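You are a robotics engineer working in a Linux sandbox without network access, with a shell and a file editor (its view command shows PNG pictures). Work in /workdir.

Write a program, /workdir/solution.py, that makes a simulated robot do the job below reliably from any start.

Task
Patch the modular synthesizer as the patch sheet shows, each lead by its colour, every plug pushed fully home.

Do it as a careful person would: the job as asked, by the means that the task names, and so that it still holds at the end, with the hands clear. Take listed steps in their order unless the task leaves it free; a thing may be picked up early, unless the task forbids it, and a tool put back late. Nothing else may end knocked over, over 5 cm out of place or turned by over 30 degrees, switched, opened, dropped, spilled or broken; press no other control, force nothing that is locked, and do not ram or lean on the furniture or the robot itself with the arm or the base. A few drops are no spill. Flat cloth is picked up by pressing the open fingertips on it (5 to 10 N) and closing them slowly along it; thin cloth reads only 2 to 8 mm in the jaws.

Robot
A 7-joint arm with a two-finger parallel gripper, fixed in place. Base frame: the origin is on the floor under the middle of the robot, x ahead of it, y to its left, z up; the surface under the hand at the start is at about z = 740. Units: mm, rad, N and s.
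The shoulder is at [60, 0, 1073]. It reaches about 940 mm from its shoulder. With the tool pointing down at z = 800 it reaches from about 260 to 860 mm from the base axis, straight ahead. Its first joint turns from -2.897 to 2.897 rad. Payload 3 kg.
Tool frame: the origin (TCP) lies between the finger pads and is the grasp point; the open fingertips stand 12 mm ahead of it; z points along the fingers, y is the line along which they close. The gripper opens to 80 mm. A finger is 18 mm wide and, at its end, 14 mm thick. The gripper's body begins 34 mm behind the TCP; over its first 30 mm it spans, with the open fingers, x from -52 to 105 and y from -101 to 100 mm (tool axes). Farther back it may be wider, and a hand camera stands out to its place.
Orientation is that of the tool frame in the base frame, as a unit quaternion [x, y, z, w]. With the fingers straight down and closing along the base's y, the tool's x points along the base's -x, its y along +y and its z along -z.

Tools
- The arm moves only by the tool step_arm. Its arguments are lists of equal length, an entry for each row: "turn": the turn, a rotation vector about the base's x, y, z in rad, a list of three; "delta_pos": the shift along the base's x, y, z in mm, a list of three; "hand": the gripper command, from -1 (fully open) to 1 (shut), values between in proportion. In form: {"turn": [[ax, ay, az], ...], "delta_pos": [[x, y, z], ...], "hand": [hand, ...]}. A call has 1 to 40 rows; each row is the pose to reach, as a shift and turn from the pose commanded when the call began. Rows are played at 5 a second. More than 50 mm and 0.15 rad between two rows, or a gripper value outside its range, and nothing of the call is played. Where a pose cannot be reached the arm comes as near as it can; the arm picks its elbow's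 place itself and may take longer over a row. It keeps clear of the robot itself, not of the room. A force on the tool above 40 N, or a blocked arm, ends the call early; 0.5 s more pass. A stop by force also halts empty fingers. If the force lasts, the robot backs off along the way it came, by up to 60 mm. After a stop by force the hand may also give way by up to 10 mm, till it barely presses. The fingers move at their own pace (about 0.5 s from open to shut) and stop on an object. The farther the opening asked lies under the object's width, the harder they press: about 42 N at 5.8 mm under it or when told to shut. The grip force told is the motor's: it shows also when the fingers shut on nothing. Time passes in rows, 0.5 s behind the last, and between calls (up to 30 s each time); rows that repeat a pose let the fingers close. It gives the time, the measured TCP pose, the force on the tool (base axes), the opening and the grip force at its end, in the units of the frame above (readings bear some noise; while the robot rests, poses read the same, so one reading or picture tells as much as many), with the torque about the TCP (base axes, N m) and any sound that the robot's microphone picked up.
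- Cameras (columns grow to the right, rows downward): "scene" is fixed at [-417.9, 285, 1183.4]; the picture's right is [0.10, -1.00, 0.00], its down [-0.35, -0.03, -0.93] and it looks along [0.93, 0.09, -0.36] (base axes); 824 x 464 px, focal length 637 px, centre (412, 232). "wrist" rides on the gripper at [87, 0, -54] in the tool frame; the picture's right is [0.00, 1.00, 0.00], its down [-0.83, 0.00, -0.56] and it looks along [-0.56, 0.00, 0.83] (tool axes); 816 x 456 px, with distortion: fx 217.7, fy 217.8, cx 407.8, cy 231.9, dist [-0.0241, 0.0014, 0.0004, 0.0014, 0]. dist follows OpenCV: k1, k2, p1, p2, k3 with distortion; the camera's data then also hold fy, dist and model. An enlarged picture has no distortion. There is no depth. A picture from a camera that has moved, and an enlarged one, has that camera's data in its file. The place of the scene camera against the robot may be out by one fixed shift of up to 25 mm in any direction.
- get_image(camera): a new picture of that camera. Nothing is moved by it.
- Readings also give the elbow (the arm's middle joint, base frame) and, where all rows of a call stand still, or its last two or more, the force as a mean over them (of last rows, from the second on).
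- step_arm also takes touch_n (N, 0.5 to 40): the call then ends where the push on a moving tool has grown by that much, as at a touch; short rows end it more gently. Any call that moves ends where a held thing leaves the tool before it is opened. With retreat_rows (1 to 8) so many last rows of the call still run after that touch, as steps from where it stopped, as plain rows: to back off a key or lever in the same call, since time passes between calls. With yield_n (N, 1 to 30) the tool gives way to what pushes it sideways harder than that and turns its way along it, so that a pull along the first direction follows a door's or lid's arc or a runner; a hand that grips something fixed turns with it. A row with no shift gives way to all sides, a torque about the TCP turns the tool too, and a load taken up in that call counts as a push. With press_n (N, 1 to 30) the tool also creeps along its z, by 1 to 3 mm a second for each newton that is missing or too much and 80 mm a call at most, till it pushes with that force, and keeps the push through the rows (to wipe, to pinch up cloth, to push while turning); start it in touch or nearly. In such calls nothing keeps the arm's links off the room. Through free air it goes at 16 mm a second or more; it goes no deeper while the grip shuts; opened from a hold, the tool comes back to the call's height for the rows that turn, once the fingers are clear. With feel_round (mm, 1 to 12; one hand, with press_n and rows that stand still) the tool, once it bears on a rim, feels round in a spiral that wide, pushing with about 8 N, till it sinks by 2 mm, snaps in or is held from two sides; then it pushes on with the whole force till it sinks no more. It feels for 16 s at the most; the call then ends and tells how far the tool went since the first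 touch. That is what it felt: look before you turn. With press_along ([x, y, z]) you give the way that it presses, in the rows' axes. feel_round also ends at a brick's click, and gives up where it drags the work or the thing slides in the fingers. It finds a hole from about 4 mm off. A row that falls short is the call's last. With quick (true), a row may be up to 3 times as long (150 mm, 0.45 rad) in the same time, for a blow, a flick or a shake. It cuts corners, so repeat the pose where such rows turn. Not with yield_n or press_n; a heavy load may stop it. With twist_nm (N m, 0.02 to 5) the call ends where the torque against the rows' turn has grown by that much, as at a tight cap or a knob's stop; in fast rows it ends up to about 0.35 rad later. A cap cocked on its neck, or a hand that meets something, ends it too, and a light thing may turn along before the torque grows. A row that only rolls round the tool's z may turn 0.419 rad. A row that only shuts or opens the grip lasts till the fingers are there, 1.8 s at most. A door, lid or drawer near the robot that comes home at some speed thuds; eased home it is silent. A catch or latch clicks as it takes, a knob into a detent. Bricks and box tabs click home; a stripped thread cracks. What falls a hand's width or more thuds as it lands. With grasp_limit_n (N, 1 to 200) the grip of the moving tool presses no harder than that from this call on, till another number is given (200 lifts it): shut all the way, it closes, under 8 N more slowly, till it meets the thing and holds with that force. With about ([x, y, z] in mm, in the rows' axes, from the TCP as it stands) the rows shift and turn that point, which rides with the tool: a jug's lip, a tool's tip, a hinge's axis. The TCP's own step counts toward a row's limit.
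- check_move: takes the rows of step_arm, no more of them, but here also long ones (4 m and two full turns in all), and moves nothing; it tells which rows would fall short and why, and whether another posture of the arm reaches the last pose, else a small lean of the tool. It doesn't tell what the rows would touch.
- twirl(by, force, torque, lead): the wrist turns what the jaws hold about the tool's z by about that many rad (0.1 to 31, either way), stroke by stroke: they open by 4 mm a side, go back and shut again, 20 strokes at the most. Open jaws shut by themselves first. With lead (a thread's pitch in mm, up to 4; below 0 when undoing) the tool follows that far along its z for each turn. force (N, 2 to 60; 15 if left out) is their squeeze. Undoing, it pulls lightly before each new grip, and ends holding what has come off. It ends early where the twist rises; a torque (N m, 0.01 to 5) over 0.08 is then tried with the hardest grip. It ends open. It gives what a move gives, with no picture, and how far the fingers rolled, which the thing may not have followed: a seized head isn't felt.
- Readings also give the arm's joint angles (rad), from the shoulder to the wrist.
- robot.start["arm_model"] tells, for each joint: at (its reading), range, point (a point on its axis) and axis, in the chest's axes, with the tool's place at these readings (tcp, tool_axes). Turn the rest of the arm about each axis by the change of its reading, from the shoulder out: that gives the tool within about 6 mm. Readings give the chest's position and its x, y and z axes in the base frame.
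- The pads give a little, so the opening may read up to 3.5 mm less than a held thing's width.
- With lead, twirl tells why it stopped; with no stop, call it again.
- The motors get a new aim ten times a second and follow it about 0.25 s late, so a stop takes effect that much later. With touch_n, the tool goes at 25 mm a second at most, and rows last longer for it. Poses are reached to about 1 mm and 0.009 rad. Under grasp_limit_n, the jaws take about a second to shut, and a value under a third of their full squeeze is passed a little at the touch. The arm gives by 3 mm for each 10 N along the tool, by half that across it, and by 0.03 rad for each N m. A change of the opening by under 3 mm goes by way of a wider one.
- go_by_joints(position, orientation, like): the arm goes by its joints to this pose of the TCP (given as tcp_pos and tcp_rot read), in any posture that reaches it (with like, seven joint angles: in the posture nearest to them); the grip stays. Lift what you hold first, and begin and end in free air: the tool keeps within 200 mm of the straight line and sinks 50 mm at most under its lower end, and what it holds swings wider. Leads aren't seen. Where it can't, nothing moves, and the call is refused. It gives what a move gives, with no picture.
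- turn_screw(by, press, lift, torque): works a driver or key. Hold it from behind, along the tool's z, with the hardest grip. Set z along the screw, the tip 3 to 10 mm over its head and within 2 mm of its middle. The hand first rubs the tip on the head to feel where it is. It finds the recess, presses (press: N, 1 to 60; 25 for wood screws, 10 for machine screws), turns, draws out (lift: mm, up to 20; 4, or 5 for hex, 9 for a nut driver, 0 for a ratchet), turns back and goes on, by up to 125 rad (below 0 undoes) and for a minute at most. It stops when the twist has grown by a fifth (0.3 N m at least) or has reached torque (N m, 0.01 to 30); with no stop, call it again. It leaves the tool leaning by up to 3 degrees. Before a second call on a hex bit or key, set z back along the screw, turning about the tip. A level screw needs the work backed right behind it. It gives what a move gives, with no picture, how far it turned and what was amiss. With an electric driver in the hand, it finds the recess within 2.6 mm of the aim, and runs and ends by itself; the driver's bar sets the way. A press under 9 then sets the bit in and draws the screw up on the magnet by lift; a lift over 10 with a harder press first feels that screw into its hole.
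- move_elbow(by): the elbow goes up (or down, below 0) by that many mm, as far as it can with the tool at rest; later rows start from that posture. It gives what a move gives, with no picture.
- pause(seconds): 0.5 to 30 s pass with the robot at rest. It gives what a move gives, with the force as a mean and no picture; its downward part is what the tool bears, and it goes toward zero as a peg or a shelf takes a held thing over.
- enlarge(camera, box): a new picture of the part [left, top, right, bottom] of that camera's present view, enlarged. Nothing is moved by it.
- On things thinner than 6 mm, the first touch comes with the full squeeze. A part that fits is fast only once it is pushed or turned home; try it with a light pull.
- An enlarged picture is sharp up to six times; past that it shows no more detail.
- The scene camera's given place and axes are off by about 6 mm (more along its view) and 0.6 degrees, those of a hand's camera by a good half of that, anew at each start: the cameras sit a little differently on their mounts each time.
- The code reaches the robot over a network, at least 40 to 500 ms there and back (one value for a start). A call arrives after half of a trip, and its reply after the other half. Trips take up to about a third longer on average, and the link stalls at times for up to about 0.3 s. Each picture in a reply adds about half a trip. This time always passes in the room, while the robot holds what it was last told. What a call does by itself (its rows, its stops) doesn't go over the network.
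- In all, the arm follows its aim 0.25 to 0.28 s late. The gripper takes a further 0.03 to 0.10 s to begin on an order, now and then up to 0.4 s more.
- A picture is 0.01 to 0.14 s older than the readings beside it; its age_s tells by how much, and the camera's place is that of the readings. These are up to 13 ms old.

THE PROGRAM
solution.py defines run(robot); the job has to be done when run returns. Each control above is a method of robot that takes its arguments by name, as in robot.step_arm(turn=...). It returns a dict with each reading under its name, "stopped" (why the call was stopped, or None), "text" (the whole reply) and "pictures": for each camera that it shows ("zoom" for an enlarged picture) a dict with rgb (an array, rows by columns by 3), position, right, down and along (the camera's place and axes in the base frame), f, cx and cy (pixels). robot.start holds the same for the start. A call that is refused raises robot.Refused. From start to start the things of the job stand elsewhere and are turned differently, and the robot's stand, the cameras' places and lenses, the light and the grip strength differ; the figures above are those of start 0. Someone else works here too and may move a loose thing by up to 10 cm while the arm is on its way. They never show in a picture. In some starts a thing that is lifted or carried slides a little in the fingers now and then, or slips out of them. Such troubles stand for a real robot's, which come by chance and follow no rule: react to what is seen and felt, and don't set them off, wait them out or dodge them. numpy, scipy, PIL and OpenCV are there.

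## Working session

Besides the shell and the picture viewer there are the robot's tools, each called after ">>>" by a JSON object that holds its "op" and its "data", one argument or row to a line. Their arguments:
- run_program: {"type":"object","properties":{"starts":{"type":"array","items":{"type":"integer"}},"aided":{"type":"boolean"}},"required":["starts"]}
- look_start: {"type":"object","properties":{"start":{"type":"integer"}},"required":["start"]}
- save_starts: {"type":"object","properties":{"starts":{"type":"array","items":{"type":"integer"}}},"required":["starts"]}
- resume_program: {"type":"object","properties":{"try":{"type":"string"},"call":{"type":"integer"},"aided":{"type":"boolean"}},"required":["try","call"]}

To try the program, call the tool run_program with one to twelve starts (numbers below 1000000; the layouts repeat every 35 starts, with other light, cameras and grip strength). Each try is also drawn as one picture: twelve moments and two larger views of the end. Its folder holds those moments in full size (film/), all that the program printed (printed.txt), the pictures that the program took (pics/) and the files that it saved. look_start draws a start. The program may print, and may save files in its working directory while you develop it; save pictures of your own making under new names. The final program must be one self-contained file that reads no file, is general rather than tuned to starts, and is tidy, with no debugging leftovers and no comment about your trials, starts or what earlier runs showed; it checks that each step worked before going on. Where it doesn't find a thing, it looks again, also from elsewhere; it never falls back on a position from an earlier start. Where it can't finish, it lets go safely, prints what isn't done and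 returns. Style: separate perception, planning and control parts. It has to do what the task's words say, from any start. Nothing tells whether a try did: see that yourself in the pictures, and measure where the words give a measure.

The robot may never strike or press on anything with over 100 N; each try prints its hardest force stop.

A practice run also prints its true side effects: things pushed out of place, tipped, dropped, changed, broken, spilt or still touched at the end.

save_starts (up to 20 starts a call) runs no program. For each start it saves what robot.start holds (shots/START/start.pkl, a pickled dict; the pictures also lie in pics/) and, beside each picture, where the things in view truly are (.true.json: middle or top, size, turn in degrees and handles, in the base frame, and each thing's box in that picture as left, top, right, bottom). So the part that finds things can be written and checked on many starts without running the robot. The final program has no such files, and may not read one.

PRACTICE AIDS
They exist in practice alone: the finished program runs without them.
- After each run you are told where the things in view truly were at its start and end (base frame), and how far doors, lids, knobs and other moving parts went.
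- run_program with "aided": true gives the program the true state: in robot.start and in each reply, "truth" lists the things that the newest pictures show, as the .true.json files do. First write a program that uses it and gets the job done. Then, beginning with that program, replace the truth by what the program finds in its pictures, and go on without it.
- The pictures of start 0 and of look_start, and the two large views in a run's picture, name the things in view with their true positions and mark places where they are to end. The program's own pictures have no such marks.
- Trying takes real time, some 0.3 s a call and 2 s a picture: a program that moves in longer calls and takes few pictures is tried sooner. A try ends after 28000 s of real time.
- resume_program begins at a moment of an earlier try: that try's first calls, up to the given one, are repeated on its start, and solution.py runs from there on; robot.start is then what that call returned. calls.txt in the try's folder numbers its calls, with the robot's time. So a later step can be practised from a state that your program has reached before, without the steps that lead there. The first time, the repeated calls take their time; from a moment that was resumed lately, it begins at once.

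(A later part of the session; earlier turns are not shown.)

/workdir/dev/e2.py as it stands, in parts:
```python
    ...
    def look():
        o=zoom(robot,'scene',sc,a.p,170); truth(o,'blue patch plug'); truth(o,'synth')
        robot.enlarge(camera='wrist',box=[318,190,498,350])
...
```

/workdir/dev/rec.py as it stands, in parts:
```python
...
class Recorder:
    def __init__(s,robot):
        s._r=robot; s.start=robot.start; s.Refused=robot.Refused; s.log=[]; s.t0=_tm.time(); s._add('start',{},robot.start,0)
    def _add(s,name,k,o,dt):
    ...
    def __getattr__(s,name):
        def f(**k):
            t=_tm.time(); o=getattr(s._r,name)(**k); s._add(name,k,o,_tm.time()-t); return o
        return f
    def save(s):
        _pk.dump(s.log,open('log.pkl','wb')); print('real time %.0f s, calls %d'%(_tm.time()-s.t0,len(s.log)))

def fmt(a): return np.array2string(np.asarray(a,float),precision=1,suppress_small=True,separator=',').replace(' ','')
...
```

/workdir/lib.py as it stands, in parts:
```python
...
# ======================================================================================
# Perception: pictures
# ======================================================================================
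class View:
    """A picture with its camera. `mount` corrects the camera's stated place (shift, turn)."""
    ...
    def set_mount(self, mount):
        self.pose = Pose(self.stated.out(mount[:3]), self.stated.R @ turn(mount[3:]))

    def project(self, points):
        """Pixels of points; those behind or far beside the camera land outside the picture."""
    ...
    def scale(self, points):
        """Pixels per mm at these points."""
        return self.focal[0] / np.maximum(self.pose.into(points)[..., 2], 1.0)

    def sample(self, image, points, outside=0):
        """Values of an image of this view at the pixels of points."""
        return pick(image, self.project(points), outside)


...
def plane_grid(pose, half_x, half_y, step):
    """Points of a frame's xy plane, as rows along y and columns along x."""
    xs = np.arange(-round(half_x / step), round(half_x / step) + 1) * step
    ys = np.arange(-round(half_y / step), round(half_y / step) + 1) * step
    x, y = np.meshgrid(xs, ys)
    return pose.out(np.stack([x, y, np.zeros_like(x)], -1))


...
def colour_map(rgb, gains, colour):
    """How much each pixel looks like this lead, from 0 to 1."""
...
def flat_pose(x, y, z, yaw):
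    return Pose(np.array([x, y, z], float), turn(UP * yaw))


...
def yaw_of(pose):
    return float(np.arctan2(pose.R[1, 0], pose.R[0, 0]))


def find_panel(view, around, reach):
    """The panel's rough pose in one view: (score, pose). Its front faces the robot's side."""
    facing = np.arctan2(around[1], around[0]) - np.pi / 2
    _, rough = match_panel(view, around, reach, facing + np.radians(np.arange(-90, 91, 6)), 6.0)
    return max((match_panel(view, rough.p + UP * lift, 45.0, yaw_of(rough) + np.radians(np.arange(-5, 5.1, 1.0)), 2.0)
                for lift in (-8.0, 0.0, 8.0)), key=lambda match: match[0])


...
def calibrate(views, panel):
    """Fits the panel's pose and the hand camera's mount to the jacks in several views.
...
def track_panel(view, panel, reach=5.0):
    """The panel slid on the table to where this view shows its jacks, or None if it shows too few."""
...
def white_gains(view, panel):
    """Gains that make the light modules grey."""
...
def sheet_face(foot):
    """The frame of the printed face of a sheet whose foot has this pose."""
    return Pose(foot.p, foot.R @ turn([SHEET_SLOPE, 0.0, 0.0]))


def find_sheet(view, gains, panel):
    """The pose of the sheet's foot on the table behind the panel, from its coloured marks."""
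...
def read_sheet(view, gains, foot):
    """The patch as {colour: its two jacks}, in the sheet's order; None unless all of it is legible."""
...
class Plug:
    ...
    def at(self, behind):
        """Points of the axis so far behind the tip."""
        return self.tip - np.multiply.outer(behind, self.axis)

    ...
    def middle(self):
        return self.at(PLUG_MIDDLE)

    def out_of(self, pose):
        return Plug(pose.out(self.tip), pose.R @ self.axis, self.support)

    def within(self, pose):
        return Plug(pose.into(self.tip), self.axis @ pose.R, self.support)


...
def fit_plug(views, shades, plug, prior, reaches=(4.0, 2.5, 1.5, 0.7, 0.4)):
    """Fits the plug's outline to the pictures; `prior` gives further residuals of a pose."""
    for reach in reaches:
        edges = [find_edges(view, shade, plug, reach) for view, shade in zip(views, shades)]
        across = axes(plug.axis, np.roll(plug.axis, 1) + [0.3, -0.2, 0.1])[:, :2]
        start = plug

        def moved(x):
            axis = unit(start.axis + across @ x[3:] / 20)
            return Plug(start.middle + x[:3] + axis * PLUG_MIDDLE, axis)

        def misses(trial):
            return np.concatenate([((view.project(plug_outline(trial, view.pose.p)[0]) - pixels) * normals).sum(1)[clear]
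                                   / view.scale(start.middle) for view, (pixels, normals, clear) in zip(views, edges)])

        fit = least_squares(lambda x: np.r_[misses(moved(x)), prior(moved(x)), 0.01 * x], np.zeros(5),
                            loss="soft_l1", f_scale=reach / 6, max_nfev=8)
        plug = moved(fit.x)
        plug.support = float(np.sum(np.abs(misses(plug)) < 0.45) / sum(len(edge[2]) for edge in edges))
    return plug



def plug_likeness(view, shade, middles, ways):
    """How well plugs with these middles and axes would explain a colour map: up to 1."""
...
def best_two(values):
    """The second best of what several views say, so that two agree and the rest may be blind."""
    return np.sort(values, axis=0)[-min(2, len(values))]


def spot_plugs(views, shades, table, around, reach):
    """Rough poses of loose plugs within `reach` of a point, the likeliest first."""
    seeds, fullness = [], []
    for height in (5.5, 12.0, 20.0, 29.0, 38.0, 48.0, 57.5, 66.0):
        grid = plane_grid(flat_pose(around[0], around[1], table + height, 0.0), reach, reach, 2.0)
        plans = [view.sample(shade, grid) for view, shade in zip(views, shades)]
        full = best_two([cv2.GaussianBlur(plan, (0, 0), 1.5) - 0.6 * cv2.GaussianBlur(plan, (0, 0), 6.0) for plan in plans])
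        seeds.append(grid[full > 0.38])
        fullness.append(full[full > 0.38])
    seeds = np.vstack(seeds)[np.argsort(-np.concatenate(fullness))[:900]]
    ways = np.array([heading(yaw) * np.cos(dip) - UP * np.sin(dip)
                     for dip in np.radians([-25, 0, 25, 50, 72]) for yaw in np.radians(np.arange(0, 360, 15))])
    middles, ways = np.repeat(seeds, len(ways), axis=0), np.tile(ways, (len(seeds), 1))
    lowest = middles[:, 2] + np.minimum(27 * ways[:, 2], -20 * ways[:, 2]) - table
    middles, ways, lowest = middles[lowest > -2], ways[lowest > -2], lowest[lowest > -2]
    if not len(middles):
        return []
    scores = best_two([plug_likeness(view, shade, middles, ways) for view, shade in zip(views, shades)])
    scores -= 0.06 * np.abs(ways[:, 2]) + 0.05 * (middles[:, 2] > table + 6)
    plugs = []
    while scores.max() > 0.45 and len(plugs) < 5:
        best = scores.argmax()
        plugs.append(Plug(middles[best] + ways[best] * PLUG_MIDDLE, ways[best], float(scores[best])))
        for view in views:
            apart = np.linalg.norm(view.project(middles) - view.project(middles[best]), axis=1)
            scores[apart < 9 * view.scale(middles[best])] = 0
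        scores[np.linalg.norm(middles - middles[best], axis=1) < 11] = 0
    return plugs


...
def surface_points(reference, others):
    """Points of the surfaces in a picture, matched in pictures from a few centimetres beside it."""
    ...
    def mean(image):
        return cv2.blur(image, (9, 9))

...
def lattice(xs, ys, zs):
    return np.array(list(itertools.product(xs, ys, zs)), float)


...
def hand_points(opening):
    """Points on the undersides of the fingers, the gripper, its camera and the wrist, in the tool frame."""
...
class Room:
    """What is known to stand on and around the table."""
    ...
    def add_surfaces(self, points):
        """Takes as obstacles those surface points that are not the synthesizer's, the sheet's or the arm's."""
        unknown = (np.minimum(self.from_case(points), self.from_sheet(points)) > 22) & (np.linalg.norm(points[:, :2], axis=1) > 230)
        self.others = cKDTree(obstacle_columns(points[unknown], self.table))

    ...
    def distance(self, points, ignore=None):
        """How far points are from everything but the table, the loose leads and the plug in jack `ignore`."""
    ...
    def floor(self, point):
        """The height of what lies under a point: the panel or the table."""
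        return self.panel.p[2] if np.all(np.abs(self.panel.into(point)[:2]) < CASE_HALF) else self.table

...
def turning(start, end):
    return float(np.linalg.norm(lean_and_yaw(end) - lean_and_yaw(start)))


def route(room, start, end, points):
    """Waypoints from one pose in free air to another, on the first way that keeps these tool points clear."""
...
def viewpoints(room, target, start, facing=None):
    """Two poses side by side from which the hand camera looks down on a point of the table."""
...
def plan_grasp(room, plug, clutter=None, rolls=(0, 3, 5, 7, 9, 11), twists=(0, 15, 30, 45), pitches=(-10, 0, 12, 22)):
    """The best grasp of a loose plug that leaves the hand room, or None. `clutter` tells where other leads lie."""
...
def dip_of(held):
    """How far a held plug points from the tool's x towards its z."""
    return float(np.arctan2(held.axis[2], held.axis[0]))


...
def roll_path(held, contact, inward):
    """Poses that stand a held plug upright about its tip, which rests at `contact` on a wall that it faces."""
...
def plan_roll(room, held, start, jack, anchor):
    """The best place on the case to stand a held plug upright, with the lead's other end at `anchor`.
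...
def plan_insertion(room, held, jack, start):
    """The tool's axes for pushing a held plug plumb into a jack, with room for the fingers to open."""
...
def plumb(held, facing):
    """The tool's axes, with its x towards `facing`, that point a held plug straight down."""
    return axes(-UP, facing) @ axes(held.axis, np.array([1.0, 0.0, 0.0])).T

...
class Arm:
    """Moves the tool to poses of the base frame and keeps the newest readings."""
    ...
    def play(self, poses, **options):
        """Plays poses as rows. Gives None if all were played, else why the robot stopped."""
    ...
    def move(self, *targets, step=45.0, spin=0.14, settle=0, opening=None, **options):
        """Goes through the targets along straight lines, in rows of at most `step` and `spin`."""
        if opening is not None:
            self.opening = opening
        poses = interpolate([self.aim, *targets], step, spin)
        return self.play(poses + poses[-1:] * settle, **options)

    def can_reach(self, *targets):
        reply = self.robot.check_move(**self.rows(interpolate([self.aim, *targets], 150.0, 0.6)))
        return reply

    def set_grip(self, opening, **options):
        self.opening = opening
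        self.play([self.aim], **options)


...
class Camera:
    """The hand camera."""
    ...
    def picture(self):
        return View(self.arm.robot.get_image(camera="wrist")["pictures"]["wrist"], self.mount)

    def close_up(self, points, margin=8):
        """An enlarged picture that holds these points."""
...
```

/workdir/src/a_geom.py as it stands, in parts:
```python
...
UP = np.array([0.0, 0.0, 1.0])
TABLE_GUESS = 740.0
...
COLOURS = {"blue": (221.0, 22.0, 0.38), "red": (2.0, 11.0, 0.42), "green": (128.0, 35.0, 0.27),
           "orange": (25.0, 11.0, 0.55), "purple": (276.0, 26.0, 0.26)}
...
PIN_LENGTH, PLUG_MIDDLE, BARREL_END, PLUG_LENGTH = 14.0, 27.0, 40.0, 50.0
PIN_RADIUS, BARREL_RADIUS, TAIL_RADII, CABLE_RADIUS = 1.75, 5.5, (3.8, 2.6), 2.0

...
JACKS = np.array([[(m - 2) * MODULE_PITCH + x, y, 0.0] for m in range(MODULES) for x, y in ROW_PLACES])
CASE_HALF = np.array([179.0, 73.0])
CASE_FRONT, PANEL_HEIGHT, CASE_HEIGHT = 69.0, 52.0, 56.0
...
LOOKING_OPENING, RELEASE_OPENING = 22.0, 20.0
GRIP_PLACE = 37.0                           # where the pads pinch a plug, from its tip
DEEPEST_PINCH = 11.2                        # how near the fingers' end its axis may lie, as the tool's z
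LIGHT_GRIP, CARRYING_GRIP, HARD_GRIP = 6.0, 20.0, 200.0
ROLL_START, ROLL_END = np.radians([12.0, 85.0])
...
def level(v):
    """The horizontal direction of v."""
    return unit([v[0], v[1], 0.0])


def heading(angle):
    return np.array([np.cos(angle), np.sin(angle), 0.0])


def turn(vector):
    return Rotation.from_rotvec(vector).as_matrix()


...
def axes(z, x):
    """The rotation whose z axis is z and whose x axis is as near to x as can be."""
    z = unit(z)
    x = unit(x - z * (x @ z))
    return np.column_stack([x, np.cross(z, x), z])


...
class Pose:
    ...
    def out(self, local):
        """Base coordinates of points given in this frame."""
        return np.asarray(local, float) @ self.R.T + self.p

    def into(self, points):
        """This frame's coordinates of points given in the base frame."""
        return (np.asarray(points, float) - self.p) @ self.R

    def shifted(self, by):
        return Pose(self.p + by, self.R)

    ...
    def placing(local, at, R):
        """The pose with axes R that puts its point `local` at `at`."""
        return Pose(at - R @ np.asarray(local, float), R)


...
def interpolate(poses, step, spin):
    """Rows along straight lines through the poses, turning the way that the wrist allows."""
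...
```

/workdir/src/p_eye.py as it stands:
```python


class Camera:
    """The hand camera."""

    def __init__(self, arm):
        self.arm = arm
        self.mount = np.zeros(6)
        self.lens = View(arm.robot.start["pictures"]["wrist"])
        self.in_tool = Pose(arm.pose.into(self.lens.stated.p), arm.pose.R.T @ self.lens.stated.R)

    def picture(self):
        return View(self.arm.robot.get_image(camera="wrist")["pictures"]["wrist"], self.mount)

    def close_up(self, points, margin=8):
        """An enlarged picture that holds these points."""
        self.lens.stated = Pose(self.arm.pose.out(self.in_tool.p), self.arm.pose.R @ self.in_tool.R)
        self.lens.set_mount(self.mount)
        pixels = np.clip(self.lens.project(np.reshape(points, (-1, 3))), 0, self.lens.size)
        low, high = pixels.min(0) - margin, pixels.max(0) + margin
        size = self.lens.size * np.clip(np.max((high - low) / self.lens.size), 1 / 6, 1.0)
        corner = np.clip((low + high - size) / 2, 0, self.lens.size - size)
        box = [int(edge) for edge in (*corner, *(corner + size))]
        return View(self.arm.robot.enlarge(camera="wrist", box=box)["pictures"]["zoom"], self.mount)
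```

```bash
cd /workdir; python3 - <<'EOF'
s=open('src/d_plug.py').read()
a=s.index("def spot_plugs")
s=s[:a]+'''def colour_seeds(views, shades, table, around, reach, heights):
    """Points near `around` where two views show a spot of colour as wide as a plug, the fullest first."""
    seeds, fullness = [], []
    for height in heights:
        grid = plane_grid(flat_pose(around[0], around[1], table + height, 0.0), reach, reach, 2.0)
        plans = [view.sample(shade, grid) for view, shade in zip(views, shades)]
        full = best_two([cv2.GaussianBlur(plan, (0, 0), 1.5) - 0.6 * cv2.GaussianBlur(plan, (0, 0), 6.0) for plan in plans])
        seeds.append(grid[full > 0.33])
        fullness.append(full[full > 0.33])
    return np.vstack(seeds)[np.argsort(-np.concatenate(fullness))]


def spot_plugs(views, shades, seeds, floor):
    """Rough poses of loose plugs with their middles at seeds; `floor` gives the height under a point."""
    ways = np.array([heading(yaw) * np.cos(dip) - UP * np.sin(dip)
                     for dip in np.radians([-30, -15, 0, 15, 30, 50, 72]) for yaw in np.radians(np.arange(0, 360, 12))])
    above = np.repeat([seed[2] - floor(seed) for seed in seeds], len(ways))
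    middles, ways = np.repeat(seeds, len(ways), axis=0), np.tile(ways, (len(seeds), 1))
    hovering = above + np.minimum(25 * ways[:, 2], -16 * ways[:, 2]) - 5.5
    middles, ways, hovering = middles[hovering > -7], ways[hovering > -7], hovering[hovering > -7]
    if not len(middles):
        return []
    scores = best_two([plug_likeness(view, shade, middles, ways) for view, shade in zip(views, shades)])
    scores -= 0.1 * np.abs(ways[:, 2]) + np.clip(hovering / 100, 0, 0.15)
    pixels = [view.project(middles) for view in views]
    plugs = []
    while scores.max() > 0.45 and len(plugs) < 4:
        best = scores.argmax()
        plugs.append(Plug(middles[best] + ways[best] * PLUG_MIDDLE, ways[best]))
        for view, seen in zip(views, pixels):
            line = view.project(plugs[-1].at(np.linspace(10, 48, 12)))
            scores[cKDTree(line).query(seen)[0] < 6 * view.scale(middles[best])] = 0
    return plugs


def measure_loose(views, shades, plug, floor):
    """Refines a loose plug's pose; it is not taken to sink into what it lies on."""
    def sunk(trial):
        return 0.5 * np.minimum(trial.at(np.array([PIN_LENGTH, BARREL_END]))[:, 2] - floor - BARREL_RADIUS, 0.0)

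    return fit_plug(views, shades, plug, sunk)


def measure_held(view, shade, tool, guess):
    """The plug between the jaws, in the tool frame, or None if the picture shows none there."""
    x, z, dips = (grid.ravel() for grid in np.meshgrid(np.arange(-16, 36, 1.5), np.arange(-8, 36, 1.5), np.radians(np.arange(-40, 131, 6))))
    middles, ways = np.column_stack([x, 0 * x, z]), np.column_stack([np.cos(dips), 0 * x, np.sin(dips)])
    pinched = np.min([np.linalg.norm(np.maximum(np.abs(middles + ahead * ways - UP) - [9, 0, 11], 0), axis=1)
                      for ahead in (-13, -6, 0, 6, 13)], axis=0) < 1.0
    middles, ways = middles[pinched], ways[pinched]
    likeness = plug_likeness(view, shade, tool.out(middles), ways @ tool.R.T)
    best = np.argmax(likeness - 0.006 * np.linalg.norm(middles - guess.middle, axis=1) - 0.2 * np.linalg.norm(ways - guess.axis, axis=1))
    if likeness[best] < 0.5:
        return None
    rough = Plug(middles[best] + PLUG_MIDDLE * ways[best], ways[best])

    def between_jaws(trial):
        held = trial.within(tool)
        return np.r_[0.2 * held.middle[1], 30 * held.axis[1], 0.03 * (held.middle - rough.middle), 0.6 * (held.axis - rough.axis)]

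    return fit_plug([view], [shade], rough.out_of(tool), between_jaws, (3.0, 2.0, 1.2, 0.8, 0.8, 0.6, 0.4)).within(tool)
'''
s=s.replace("prior(moved(x)), 0.01 * x]","prior(moved(x)), 0.003 * x]")
open('src/d_plug.py','w').write(s)
s=open('src/a_geom.py').read()
s=s.replace("1.75, 5.5, (3.8","1.75, 5.45, (3.8")
open('src/a_geom.py','w').write(s)
s=open('src/p_eye.py').read()
s+='''
    def tool_of(self, view):
        """The tool's pose when a picture was taken, as the camera's own place gives it."""
        return Pose.placing(self.in_tool.p, view.stated.p, view.stated.R @ self.in_tool.R.T)
'''
open('src/p_eye.py','w').write(s)
s=open('src/p_arm.py').read()
a=s.index("    def can_reach"); b=s.index("    def set_grip")
s=s[:a]+s[b:]
open('src/p_arm.py','w').write(s)
EOF
cat > src/q_job.py <<'EOF'


# ======================================================================================
# Control: the job
# ======================================================================================


class Setback(Exception):
    """A step did not work; the job goes on from a fresh look."""


class Patcher:
    def __init__(self, robot):
        self.arm = Arm(robot)
        self.camera = Camera(self.arm)
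        self.room = self.gains = None
        self.patch = {}                     # colour: its two jacks
        self.sightings = {}                 # colour: where its loose plugs were last seen, and their axes
        self.held = None                    # the plug between the jaws, in the tool frame

    # ---- getting about ---------------------------------------------------------------

    def go(self, *targets, **options):
        stopped = self.arm.move(*targets, **options)
        if stopped:
            raise Setback(f"the arm was stopped: {stopped}")

    def travel(self, target, opening=None, settle=1):
        """Goes to a pose by way of free air, and more slowly down the last part."""
        points = hand_points(max(self.arm.gap, opening or 0.0))
        *way, last = route(self.room, self.arm.aim, target, points)
        self.go(*way, last, step=35.0, settle=settle, opening=opening)

    # ---- the survey ------------------------------------------------------------------

    def survey(self):
        """Finds the synthesizer, calibrates the hand camera on it, reads the sheet and maps the obstacles."""
        panel = self.seek_panel()
        for height in (0.0, 35.0, 70.0):
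            top, sides, close_ups = self.look_around(panel, height)
            panel, mount, miss = calibrate(close_ups, panel)
            if miss < 0.2:
                break
        else:
            raise Setback("the synthesizer's jacks cannot be made out")
        self.camera.mount = mount
        for view in [top, *close_ups, *itertools.chain(*sides)]:
            view.set_mount(mount)
        self.gains = white_gains(close_ups[0], panel)
        self.room = Room(panel, self.study_sheet(panel))
        self.room.add_surfaces(np.vstack([surface_points(first, others) for first, *others in sides]))
        for colour in self.patch:
            self.note_sightings(colour, [top] + [views[0] for views in sides])

    def seek_panel(self):
        """The panel's rough pose, from the first pictures or, failing that, from further ones."""
        start = self.arm.aim
        around = np.r_[start.p[:2], TABLE_GUESS + PANEL_HEIGHT]
        pictures = self.arm.robot.start["pictures"]
        views = itertools.chain((View(pictures[name]) for name in ("wrist", "scene")), self.sweep(start))
        for view in views:
            score, panel = find_panel(view, around, 600.0)
            if score > 0.7:
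                self.go(Pose(panel.out([0, -70, 210]), axes(-UP, -panel.R[:, 1])), settle=1, opening=80.0)
                score, panel = find_panel(self.camera.picture(), np.r_[panel.p[:2], around[2]], 150.0)
                if score > 0.7:
                    return flat_pose(*panel.p[:2], around[2], yaw_of(panel))
        raise Setback("no synthesizer is to be seen")

    def sweep(self, start):
        for swing in (0.0, 0.6, -0.6):
            R = turn(UP * swing)
            self.go(Pose(R @ start.p + UP * 80, R @ start.R), settle=1)
            yield self.camera.picture()

    def look_around(self, panel, height):
        """Pictures of the panel and of the table to both its sides: (from the top, sides, close-ups)."""
        across, back = panel.R[:, 0], panel.R[:, 1]
        self.go(Pose(panel.out([0, -70, 180 + height]), axes(-UP, -back)), settle=1)
        top, sides, close_ups = self.camera.picture(), [], [self.camera.close_up(panel.out(JACKS), 20)]
        for side in (1, -1):
            R = axes(-UP + 0.22 * side * across, -side * across)
            sides.append([])
            for y, z in ((-10, 170), (-55, 170), (-10, 215)):
                self.go(Pose(panel.out([side * (120 - height / 2), y, z + height]), R), settle=1)
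                if not sides[-1]:
                    close_ups.append(self.camera.close_up(panel.out(JACKS[side * JACKS[:, 0] > 40]), 30))
                sides[-1].append(self.camera.picture())
        return top, sides, close_ups

    def study_sheet(self, panel):
        """Reads the patch, from as many places as it takes, and gives the sheet's pose."""
        back = panel.R[:, 1]
        corners = panel.out([[x, y, z] for x in (-270, 270) for y, z in ((110, -PANEL_HEIGHT), (280, 190))])
        for x, y, z in ((0, -70, 270), (-70, -90, 300), (70, -90, 300), (0, -130, 330)):
            self.go(Pose(panel.out([x, y, z]), axes(-UP + 0.65 * back, -back)), settle=1)
            view = self.camera.close_up(corners)
            foot = find_sheet(view, self.gains, panel)
            self.patch = read_sheet(view, self.gains, foot) or {}
            if self.patch:
                return foot
        raise Setback("the patch sheet cannot be read")

    def follow_panel(self, view):
        """Brings the panel's pose up to date from a picture, or from a wider one if it was moved."""
        panel = track_panel(view, self.room.panel)
        if panel is None:
            view = self.camera.picture()
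            score, rough = find_panel(view, self.room.panel.p, 160.0)
            panel = track_panel(view, flat_pose(*rough.p[:2], self.room.panel.p[2], yaw_of(rough)), 10.0) if score > 0.4 else None
        if panel is None:
            raise Setback("the synthesizer is not where it was")
        self.room.panel = panel

    # ---- finding a lead --------------------------------------------------------------

    def shade(self, view, colour):
        """A view's map of one lead's colour, without the marks on the sheet."""
        shade = colour_map(view.rgb, self.gains, colour)
        for low, high in (((-200, 10), (-140, 140)), ((-195, 150), (195, 260))):
            points = sheet_face(self.room.sheet).out(lattice(*np.linspace(low, high, 6).T, (0,)))
            pixels = view.project(points)[view.pose.into(points)[:, 2] > 30]
            if len(pixels) > 2:
                cv2.fillConvexPoly(shade, cv2.convexHull(pixels.astype(np.int32)), 0.0)
        return shade

    def loose_seeds(self, views, shades, around, reach, heights):
        seeds = colour_seeds(views, shades, self.room.table, around, reach, heights)
        return seeds[self.room.distance(seeds) > 0] if len(seeds) else seeds

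    def note_sightings(self, colour, views):
        """Keeps the places where wide pictures hint at loose plugs of a colour."""
        seeds = self.loose_seeds(views, [self.shade(view, colour) for view in views], self.room.panel.p, 540.0, (5.5, 20.0, 57.5))
        self.sightings[colour] = []
        while len(seeds) and len(self.sightings[colour]) < 3:
            near = np.linalg.norm(seeds - seeds[0], axis=1) < 75
            self.sightings[colour].append((seeds[near].mean(0), None))
            seeds = seeds[~near]

    def places_to_look(self, colour, jack):
        """Where a lead's loose plugs were seen, then where fresh pictures hint at them, then all round the case."""
        panel = self.room.panel
        yield from sorted(self.sightings[colour][:2], key=lambda place: np.linalg.norm(place[0] - panel.out(JACKS[jack])))
        views = []
        for x in (-170, 0, 170):
            self.travel(Pose(panel.out([x, -70, 200]), axes(-UP, -panel.R[:, 1])), LOOKING_OPENING)
            views.append(self.camera.picture())
        self.follow_panel(views[-1])
        self.note_sightings(colour, views)
        yield from list(self.sightings[colour])
        ring = np.array([[-240, 100], [-240, -60], [-90, -120], [90, -120], [240, -60], [240, 100], [-90, 70], [90, 70]])
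        for x, y in sorted(ring, key=lambda place: np.linalg.norm(place - JACKS[jack, :2])):
            yield self.room.panel.out([x, y, BARREL_RADIUS - PANEL_HEIGHT]), None

    def find_plugs(self, colour, jack):
        """Loose plugs of a lead, measured in two close pictures, and those pictures."""
        for target, axis in self.places_to_look(colour, jack):
            views = []
            for pose in viewpoints(self.room, target, self.arm.aim, self.likely_axis(target) if axis is None else axis):
                self.travel(pose, LOOKING_OPENING)
                views.append(self.camera.close_up(target + lattice((-105, 105), (-105, 105), (0,)) @ pose.R.T))
            self.room.panel = track_panel(views[-1], self.room.panel) or self.room.panel
            shades = [self.shade(view, colour) for view in views]
            seeds = self.loose_seeds(views, shades, target, 190.0, (5.5, 10.0, 15.0, 21.0, 28.0, 35.0, 43.0, 50.0, 57.5, 64.0))[:1200]
            plugs = [measure_loose(views, shades, plug, self.room.floor(plug.middle))
                     for plug in spot_plugs(views, shades, seeds, self.room.floor)]
            plugs = sorted((plug for plug in plugs if plug.support > 0.35), key=lambda plug: -plug.support)
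            if plugs:
                return plugs[:2 - len(self.jacks_done(colour))], views
        raise Setback(f"no loose {colour} plug is to be seen")

    def likely_axis(self, point):
        """The way along the nearest side of the case, for a plug not yet seen closely."""
        x, y, _ = self.room.panel.into(point)
        return self.room.panel.R @ ([np.sign(x), 0, 0] if abs(y) - CASE_HALF[1] > abs(x) - CASE_HALF[0] + 20 else [0, -1, 0])

    def clutter(self, views):
        """A function that tells how much points of the table are covered by leads."""
        leads = [np.max([colour_map(view.rgb, self.gains, colour) for colour in COLOURS], axis=0) for view in views]
        return lambda points: np.min([view.sample(lead, points, 1) for view, lead in zip(views, leads)], axis=0)

    def jacks_done(self, colour):
        return [jack for jack in self.patch[colour] if jack in self.room.plugged]

    # ---- picking up ------------------------------------------------------------------

    def pick_up(self, colour, jack):
        """Picks up a loose plug of a lead; of two, the one that is harder to get at."""
        plugs, views = self.find_plugs(colour, jack)
        clutter = self.clutter(views)
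        options = [(plan_grasp(self.room, plug, clutter), plug) for plug in plugs]
        options = [option for option in options if option[0]]
        if not options:
            raise Setback(f"the hand has no room at the {colour} plug")
        grasp, plug = max(options, key=lambda option: option[0].cost)
        self.sightings[colour] = [(other.middle, other.axis) for other in plugs] + [
            place for place in self.sightings[colour] if np.linalg.norm(place[0] - plug.middle) > 150]
        for _ in range(2):
            self.travel(grasp.pose.shifted(UP * 30), grasp.opening)
            view = self.camera.close_up(plug.at(np.array([-10.0, 60.0])), 25)
            shades = [self.shade(each, colour) for each in views + [view]]
            plug = measure_loose(views + [view], shades, plug, self.room.floor(plug.middle))
            grasp = plan_grasp(self.room, plug, clutter)
            if grasp is None or plug_likeness(view, shades[-1], plug.middle[None], plug.axis[None])[0] < 0.45:
                raise Setback(f"the {colour} plug is not as it was seen")
            if turning(self.arm.aim, grasp.pose) < 0.2:
                break
        self.close_on(grasp)
        self.sightings[colour] = [place for place in self.sightings[colour] if np.linalg.norm(place[0] - plug.middle) > 12]

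    def close_on(self, grasp):
        """Lowers the open fingers round a plug, shuts them and lifts it."""
        arm = self.arm
        self.go(grasp.pose.shifted(UP * 30), grasp.pose.shifted(UP * 18), step=15.0, opening=grasp.opening)
        touched = arm.move(grasp.pose.shifted(-UP * 3 * grasp.grounded), step=3.0, touch_n=2.5, settle=1)
        short = arm.pose.p[2] - grasp.pose.p[2]
        held = Plug(grasp.held.tip + short * -grasp.pose.R[2], grasp.held.axis)
        if touched and held.at(GRIP_PLACE)[2] > DEEPEST_PINCH + 1.5:
            self.go(arm.aim.shifted(UP * 30), step=15.0)
            raise Setback("something is under the hand")
        arm.set_grip(0.0, grasp_limit_n=CARRYING_GRIP)
        self.held = held
        self.go(arm.aim.shifted(UP * 25), step=10.0)
        self.check_grip()

    def check_grip(self):
        if not 7.5 < self.arm.gap < 12.5:
            raise Setback("the jaws do not hold a plug")

    def look_at_held(self, colour, also):
        """Measures the held plug, and the panel near the points `also`, in one picture. Gives the tool's pose in it."""
        self.check_grip()
        around = self.held.at(np.array([-8.0, 55.0]))[:, None] + lattice((-8, 8), (-12, 12), (0,))
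        view = self.camera.close_up(np.vstack([self.arm.pose.out(around.reshape(-1, 3)), also]))
        tool = self.camera.tool_of(view)
        held = measure_held(view, colour_map(view.rgb, self.gains, colour), tool, self.held)
        if held is None:
            raise Setback(f"no {colour} plug shows between the jaws")
        self.held = held
        self.follow_panel(view)
        return tool

    # ---- standing a plug upright -----------------------------------------------------

    def stand_upright(self, colour, jack):
        """Rolls the held plug about its tip against the case till it points along the fingers."""
        room = self.room
        anchor = next((room.panel.out(JACKS[done]) for done in self.jacks_done(colour)), None)
        contact, inward = plan_roll(room, self.held, self.arm.aim, jack, anchor)
        way = room.panel.R @ inward
        self.travel(Pose(room.panel.out(contact - 40 * inward + UP * 110), axes(-UP, way)))
        self.look_at_held(colour, room.panel.out(JACKS[np.argsort(np.linalg.norm(JACKS - contact, axis=1))[:4]]))
        way = room.panel.R @ inward
        path = roll_path(self.held, room.panel.out(contact), way)
        self.go(path[0].shifted(UP * 35 - 12 * way), path[0].shifted(-10 * way), step=25.0)
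        self.arm.set_grip(0.0, grasp_limit_n=LIGHT_GRIP)
        if self.arm.play(interpolate([self.arm.aim, path[0]], 4.0, 0.1) + path[1:] + path[-1:], touch_n=10.0):
            self.go(self.arm.aim.shifted(-10 * way), grasp_limit_n=CARRYING_GRIP)
            raise Setback("the plug did not roll")
        self.held = Plug(room.panel.out(contact - 1.5 * inward), way * np.cos(ROLL_END) - UP * np.sin(ROLL_END)).within(path[-1])
        self.go(self.arm.aim.shifted(-8 * way), grasp_limit_n=HARD_GRIP, settle=1)

    # ---- plugging in -----------------------------------------------------------------

    def depth_in(self, jack):
        """How far the held plug's tip is under the panel's face."""
        return self.room.panel.p[2] - self.arm.pose.out(self.held.tip)[2]

    def line_up(self, colour, jack):
        """Looks at the held plug and its jack, and gives the pose that has the tip at the jack's mouth."""
        near = JACKS[np.argsort(np.linalg.norm(JACKS - JACKS[jack], axis=1))[:4]]
        tool = self.look_at_held(colour, self.room.panel.out(near[:, None] + lattice((-9, 9), (-9, 9), (0,))).reshape(-1, 3))
        R = plumb(self.held, level(tool.R[:, 0]))
        return Pose.placing(self.held.tip, self.room.panel.out(JACKS[jack]) + self.arm.pose.p - tool.p, R)

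    def plug_in(self, colour, jack):
        """Brings the upright plug over its jack, finds the hole and pushes the plug home."""
        arm, room = self.arm, self.room
        R = plan_insertion(room, self.held, jack, arm.aim)
        self.travel(Pose.placing(self.held.tip, room.panel.out(JACKS[jack] + UP * 12), R))
        for attempt in range(4):
            mouth = self.line_up(colour, jack)
            if abs(dip_of(self.held) - np.pi / 2) > 0.3:
                raise Setback("the plug is not upright in the jaws")
            self.go(mouth.shifted(UP * 6), step=10.0)
            arm.move(mouth.shifted(-UP * 13), step=3.0, touch_n=7.0)
            if self.depth_in(jack) < 5 and attempt:
                arm.play([arm.aim] * 3, press_n=12.0, feel_round=4.0, press_along=[0, 0, -1])
            if self.depth_in(jack) >= 5:
                break
            self.go(arm.aim.shifted(UP * 10), settle=1)
        else:
            raise Setback("the plug does not find its jack")
        self.press_home(jack)

    def press_home(self, jack):
        arm = self.arm
        arm.move(arm.aim.shifted(-UP * (PIN_LENGTH + 12 - self.depth_in(jack))), step=2.0, touch_n=20.0 - max(0.0, arm.force[2]))
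        if self.depth_in(jack) < PIN_LENGTH - 4:
            raise Setback("the plug does not go home")

    def let_go(self):
        """Opens the fingers and draws them up and off the cable."""
        arm = self.arm
        arm.aim = Pose(arm.pose.p, arm.aim.R)
        self.go(arm.aim, settle=1)
        arm.set_grip(RELEASE_OPENING)
        self.held = None
        ahead = level(arm.aim.R[:, 0])
        self.go(arm.aim.shifted(UP * 25 + ahead * 4), arm.aim.shifted(UP * 70 + ahead * 30), step=15.0)

    def put_down(self):
        """Lays whatever the jaws hold on the table and lets go."""
        self.arm.set_grip(RELEASE_OPENING)
        self.held = None

    # ---- the whole job ---------------------------------------------------------------

    def connect(self, colour):
        """Puts one more plug of a lead into its jack, the jack nearer to an end of the case first."""
        jack = max((jack for jack in self.patch[colour] if jack not in self.room.plugged), key=lambda jack: abs(JACKS[jack, 0]))
        self.pick_up(colour, jack)
        self.stand_upright(colour, jack)
        self.plug_in(colour, jack)
        self.room.plugged[jack] = colour
        self.let_go()

    def work(self):
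        self.survey()
        for colour in self.patch:
            setbacks = 0
            while len(self.jacks_done(colour)) < 2 and setbacks < 2:
                try:
                    self.connect(colour)
                except Setback as setback:
                    print(f"{colour}: {setback}")
                    setbacks += 1
                    if self.held:
                        self.put_down()
        self.travel(Pose(self.room.panel.out([0, -70, 200]), axes(-UP, -self.room.panel.R[:, 1])))
        self.camera.close_up(self.room.panel.out(JACKS), 60)


def run(robot):
    Patcher(robot).work()
EOF
cat > dev/trace.py <<'EOF'


import functools as _ft, copy as _cp, traceback as _tb
_REC=[None]
def _plain(v):
    if isinstance(v,Plug): return ('Plug',v.tip.copy(),v.axis.copy(),v.support)
    if isinstance(v,Pose): return ('Pose',v.p.copy(),v.R.copy())
    if isinstance(v,Grasp): return ('Grasp',_plain(v.pose),v.opening,_plain(v.held),v.grounded,v.cost)
    if isinstance(v,View): return ('View',getattr(v,'idx',None))
    if isinstance(v,(list,tuple)): return [_plain(x) for x in v]
    if isinstance(v,np.ndarray): return v.copy() if v.size<200 else None
    if isinstance(v,(int,float,str,bool,np.floating,np.integer)): return v
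    return None
def _short(v,P=None):
    if isinstance(v,Plug): return f"P{fmt(v.tip if np.abs(v.tip).max()<200 or P is None else P.into(v.tip))}{np.round(v.axis if np.abs(v.tip).max()<200 or P is None else v.axis@P.R,2).tolist()}s{v.support:.2f}".replace(' ','')
    if isinstance(v,Grasp): return f"G(c{v.cost:.1f},o{v.opening:.0f},roll{np.degrees(v.pose.R[2,1]):.0f},pitch{np.degrees(v.pose.R[2,0]):.0f},{_short(v.held)})"
    if isinstance(v,Pose): return fmt(P.into(v.p)) if P else fmt(v.p)
    if isinstance(v,(list,tuple)): return '['+' '.join(_short(x,P) for x in v if not isinstance(x,View))+']'
    if isinstance(v,np.ndarray): return fmt(v) if v.size<10 else '#'
    if isinstance(v,(float,np.floating)): return '%.2f'%v
    return str(v) if v is None or isinstance(v,(int,str,np.integer)) else ''
_JOB=[None]
def _wrap(f,name,method):
    @_ft.wraps(f)
    def g(*a,**k):
        if method: _JOB[0]=a[0]
        J=_JOB[0]; n0=len(_REC[0].log); res='EXC'
        try:
            res=f(*a,**k); return res
        finally:
            P=J.room.panel if J and J.room else None
            st=dict(name=name,n0=n0,n1=len(_REC[0].log),args=_plain(a[1:] if method else a),res=_plain(res),held=_plain(J.held) if J else None,panel=_plain(P),mount=J.camera.mount.copy(),gains=J.gains,plugged=dict(J.room.plugged) if P else {},sheet=_plain(J.room.sheet) if P else None,aim=_plain(J.arm.aim))
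            _REC[0].trace.append(st)
            print(f"#{_REC[0].calls} t{J.arm.reading['time']:.0f} {name}",*[x for x in a if isinstance(x,(str,int,np.integer))],'->',_short(res,P),*(['| held',_short(J.held),'gap',J.arm.gap,'F',fmt(J.arm.force)] if method and J.held else []))
    return g
for _n in _TRACE_F: globals()[_n]=_wrap(globals()[_n],_n,False)
for _n in _TRACE_M: setattr(Patcher,_n,_wrap(getattr(Patcher,_n),_n,True))
_vi=View.__init__
def _vinit(s,picture,mount=None):
    _vi(s,picture,mount); s.idx=len(_REC[0].log)-1
View.__init__=_vinit
_run=run
def run(robot):
    robot=Recorder(robot); _REC[0]=robot
    try: _run(robot)
    finally:
        robot.save()
        J=_JOB[0]; print('\n'*30); print('RESULT',len(J.room.plugged) if J and J.room else None,'t',J.arm.reading['time'])
EOF
python3 - <<'EOF'
s=open('/workdir/dev/rec.py').read()
s=s.replace("s.log=[];","s.log=[]; s.trace=[]; s.calls=0;").replace("t=_tm.time(); o=getattr","s.calls+=1; t=_tm.time(); o=getattr").replace("_pk.dump(s.log,open('log.pkl','wb'));","_pk.dump(s.log,open('log.pkl','wb')); _pk.dump(s.trace,open('trace.pkl','wb'));")
open('/workdir/dev/rec.py','w').write(s)
EOF
cat > dev/tlist.py <<'EOF'

_TRACE_F=['calibrate','spot_plugs','measure_loose','plan_grasp','plan_roll','measure_held']
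_TRACE_M=['survey','seek_panel','find_plugs','close_on','stand_upright','line_up','press_home','plug_in','let_go']
EOF
cat > dev/b.sh <<'EOF'
#!/bin/bash
cd /workdir; dev/build.sh dev/rec.py dev/tlist.py dev/trace.py "$@"; python3 -c "import solution"
EOF
chmod +x dev/b.sh; dev/b.sh; python3 -m pyflakes lib.py 2>&1 | head
```

```text
python3.13: No module named pyflakes
```

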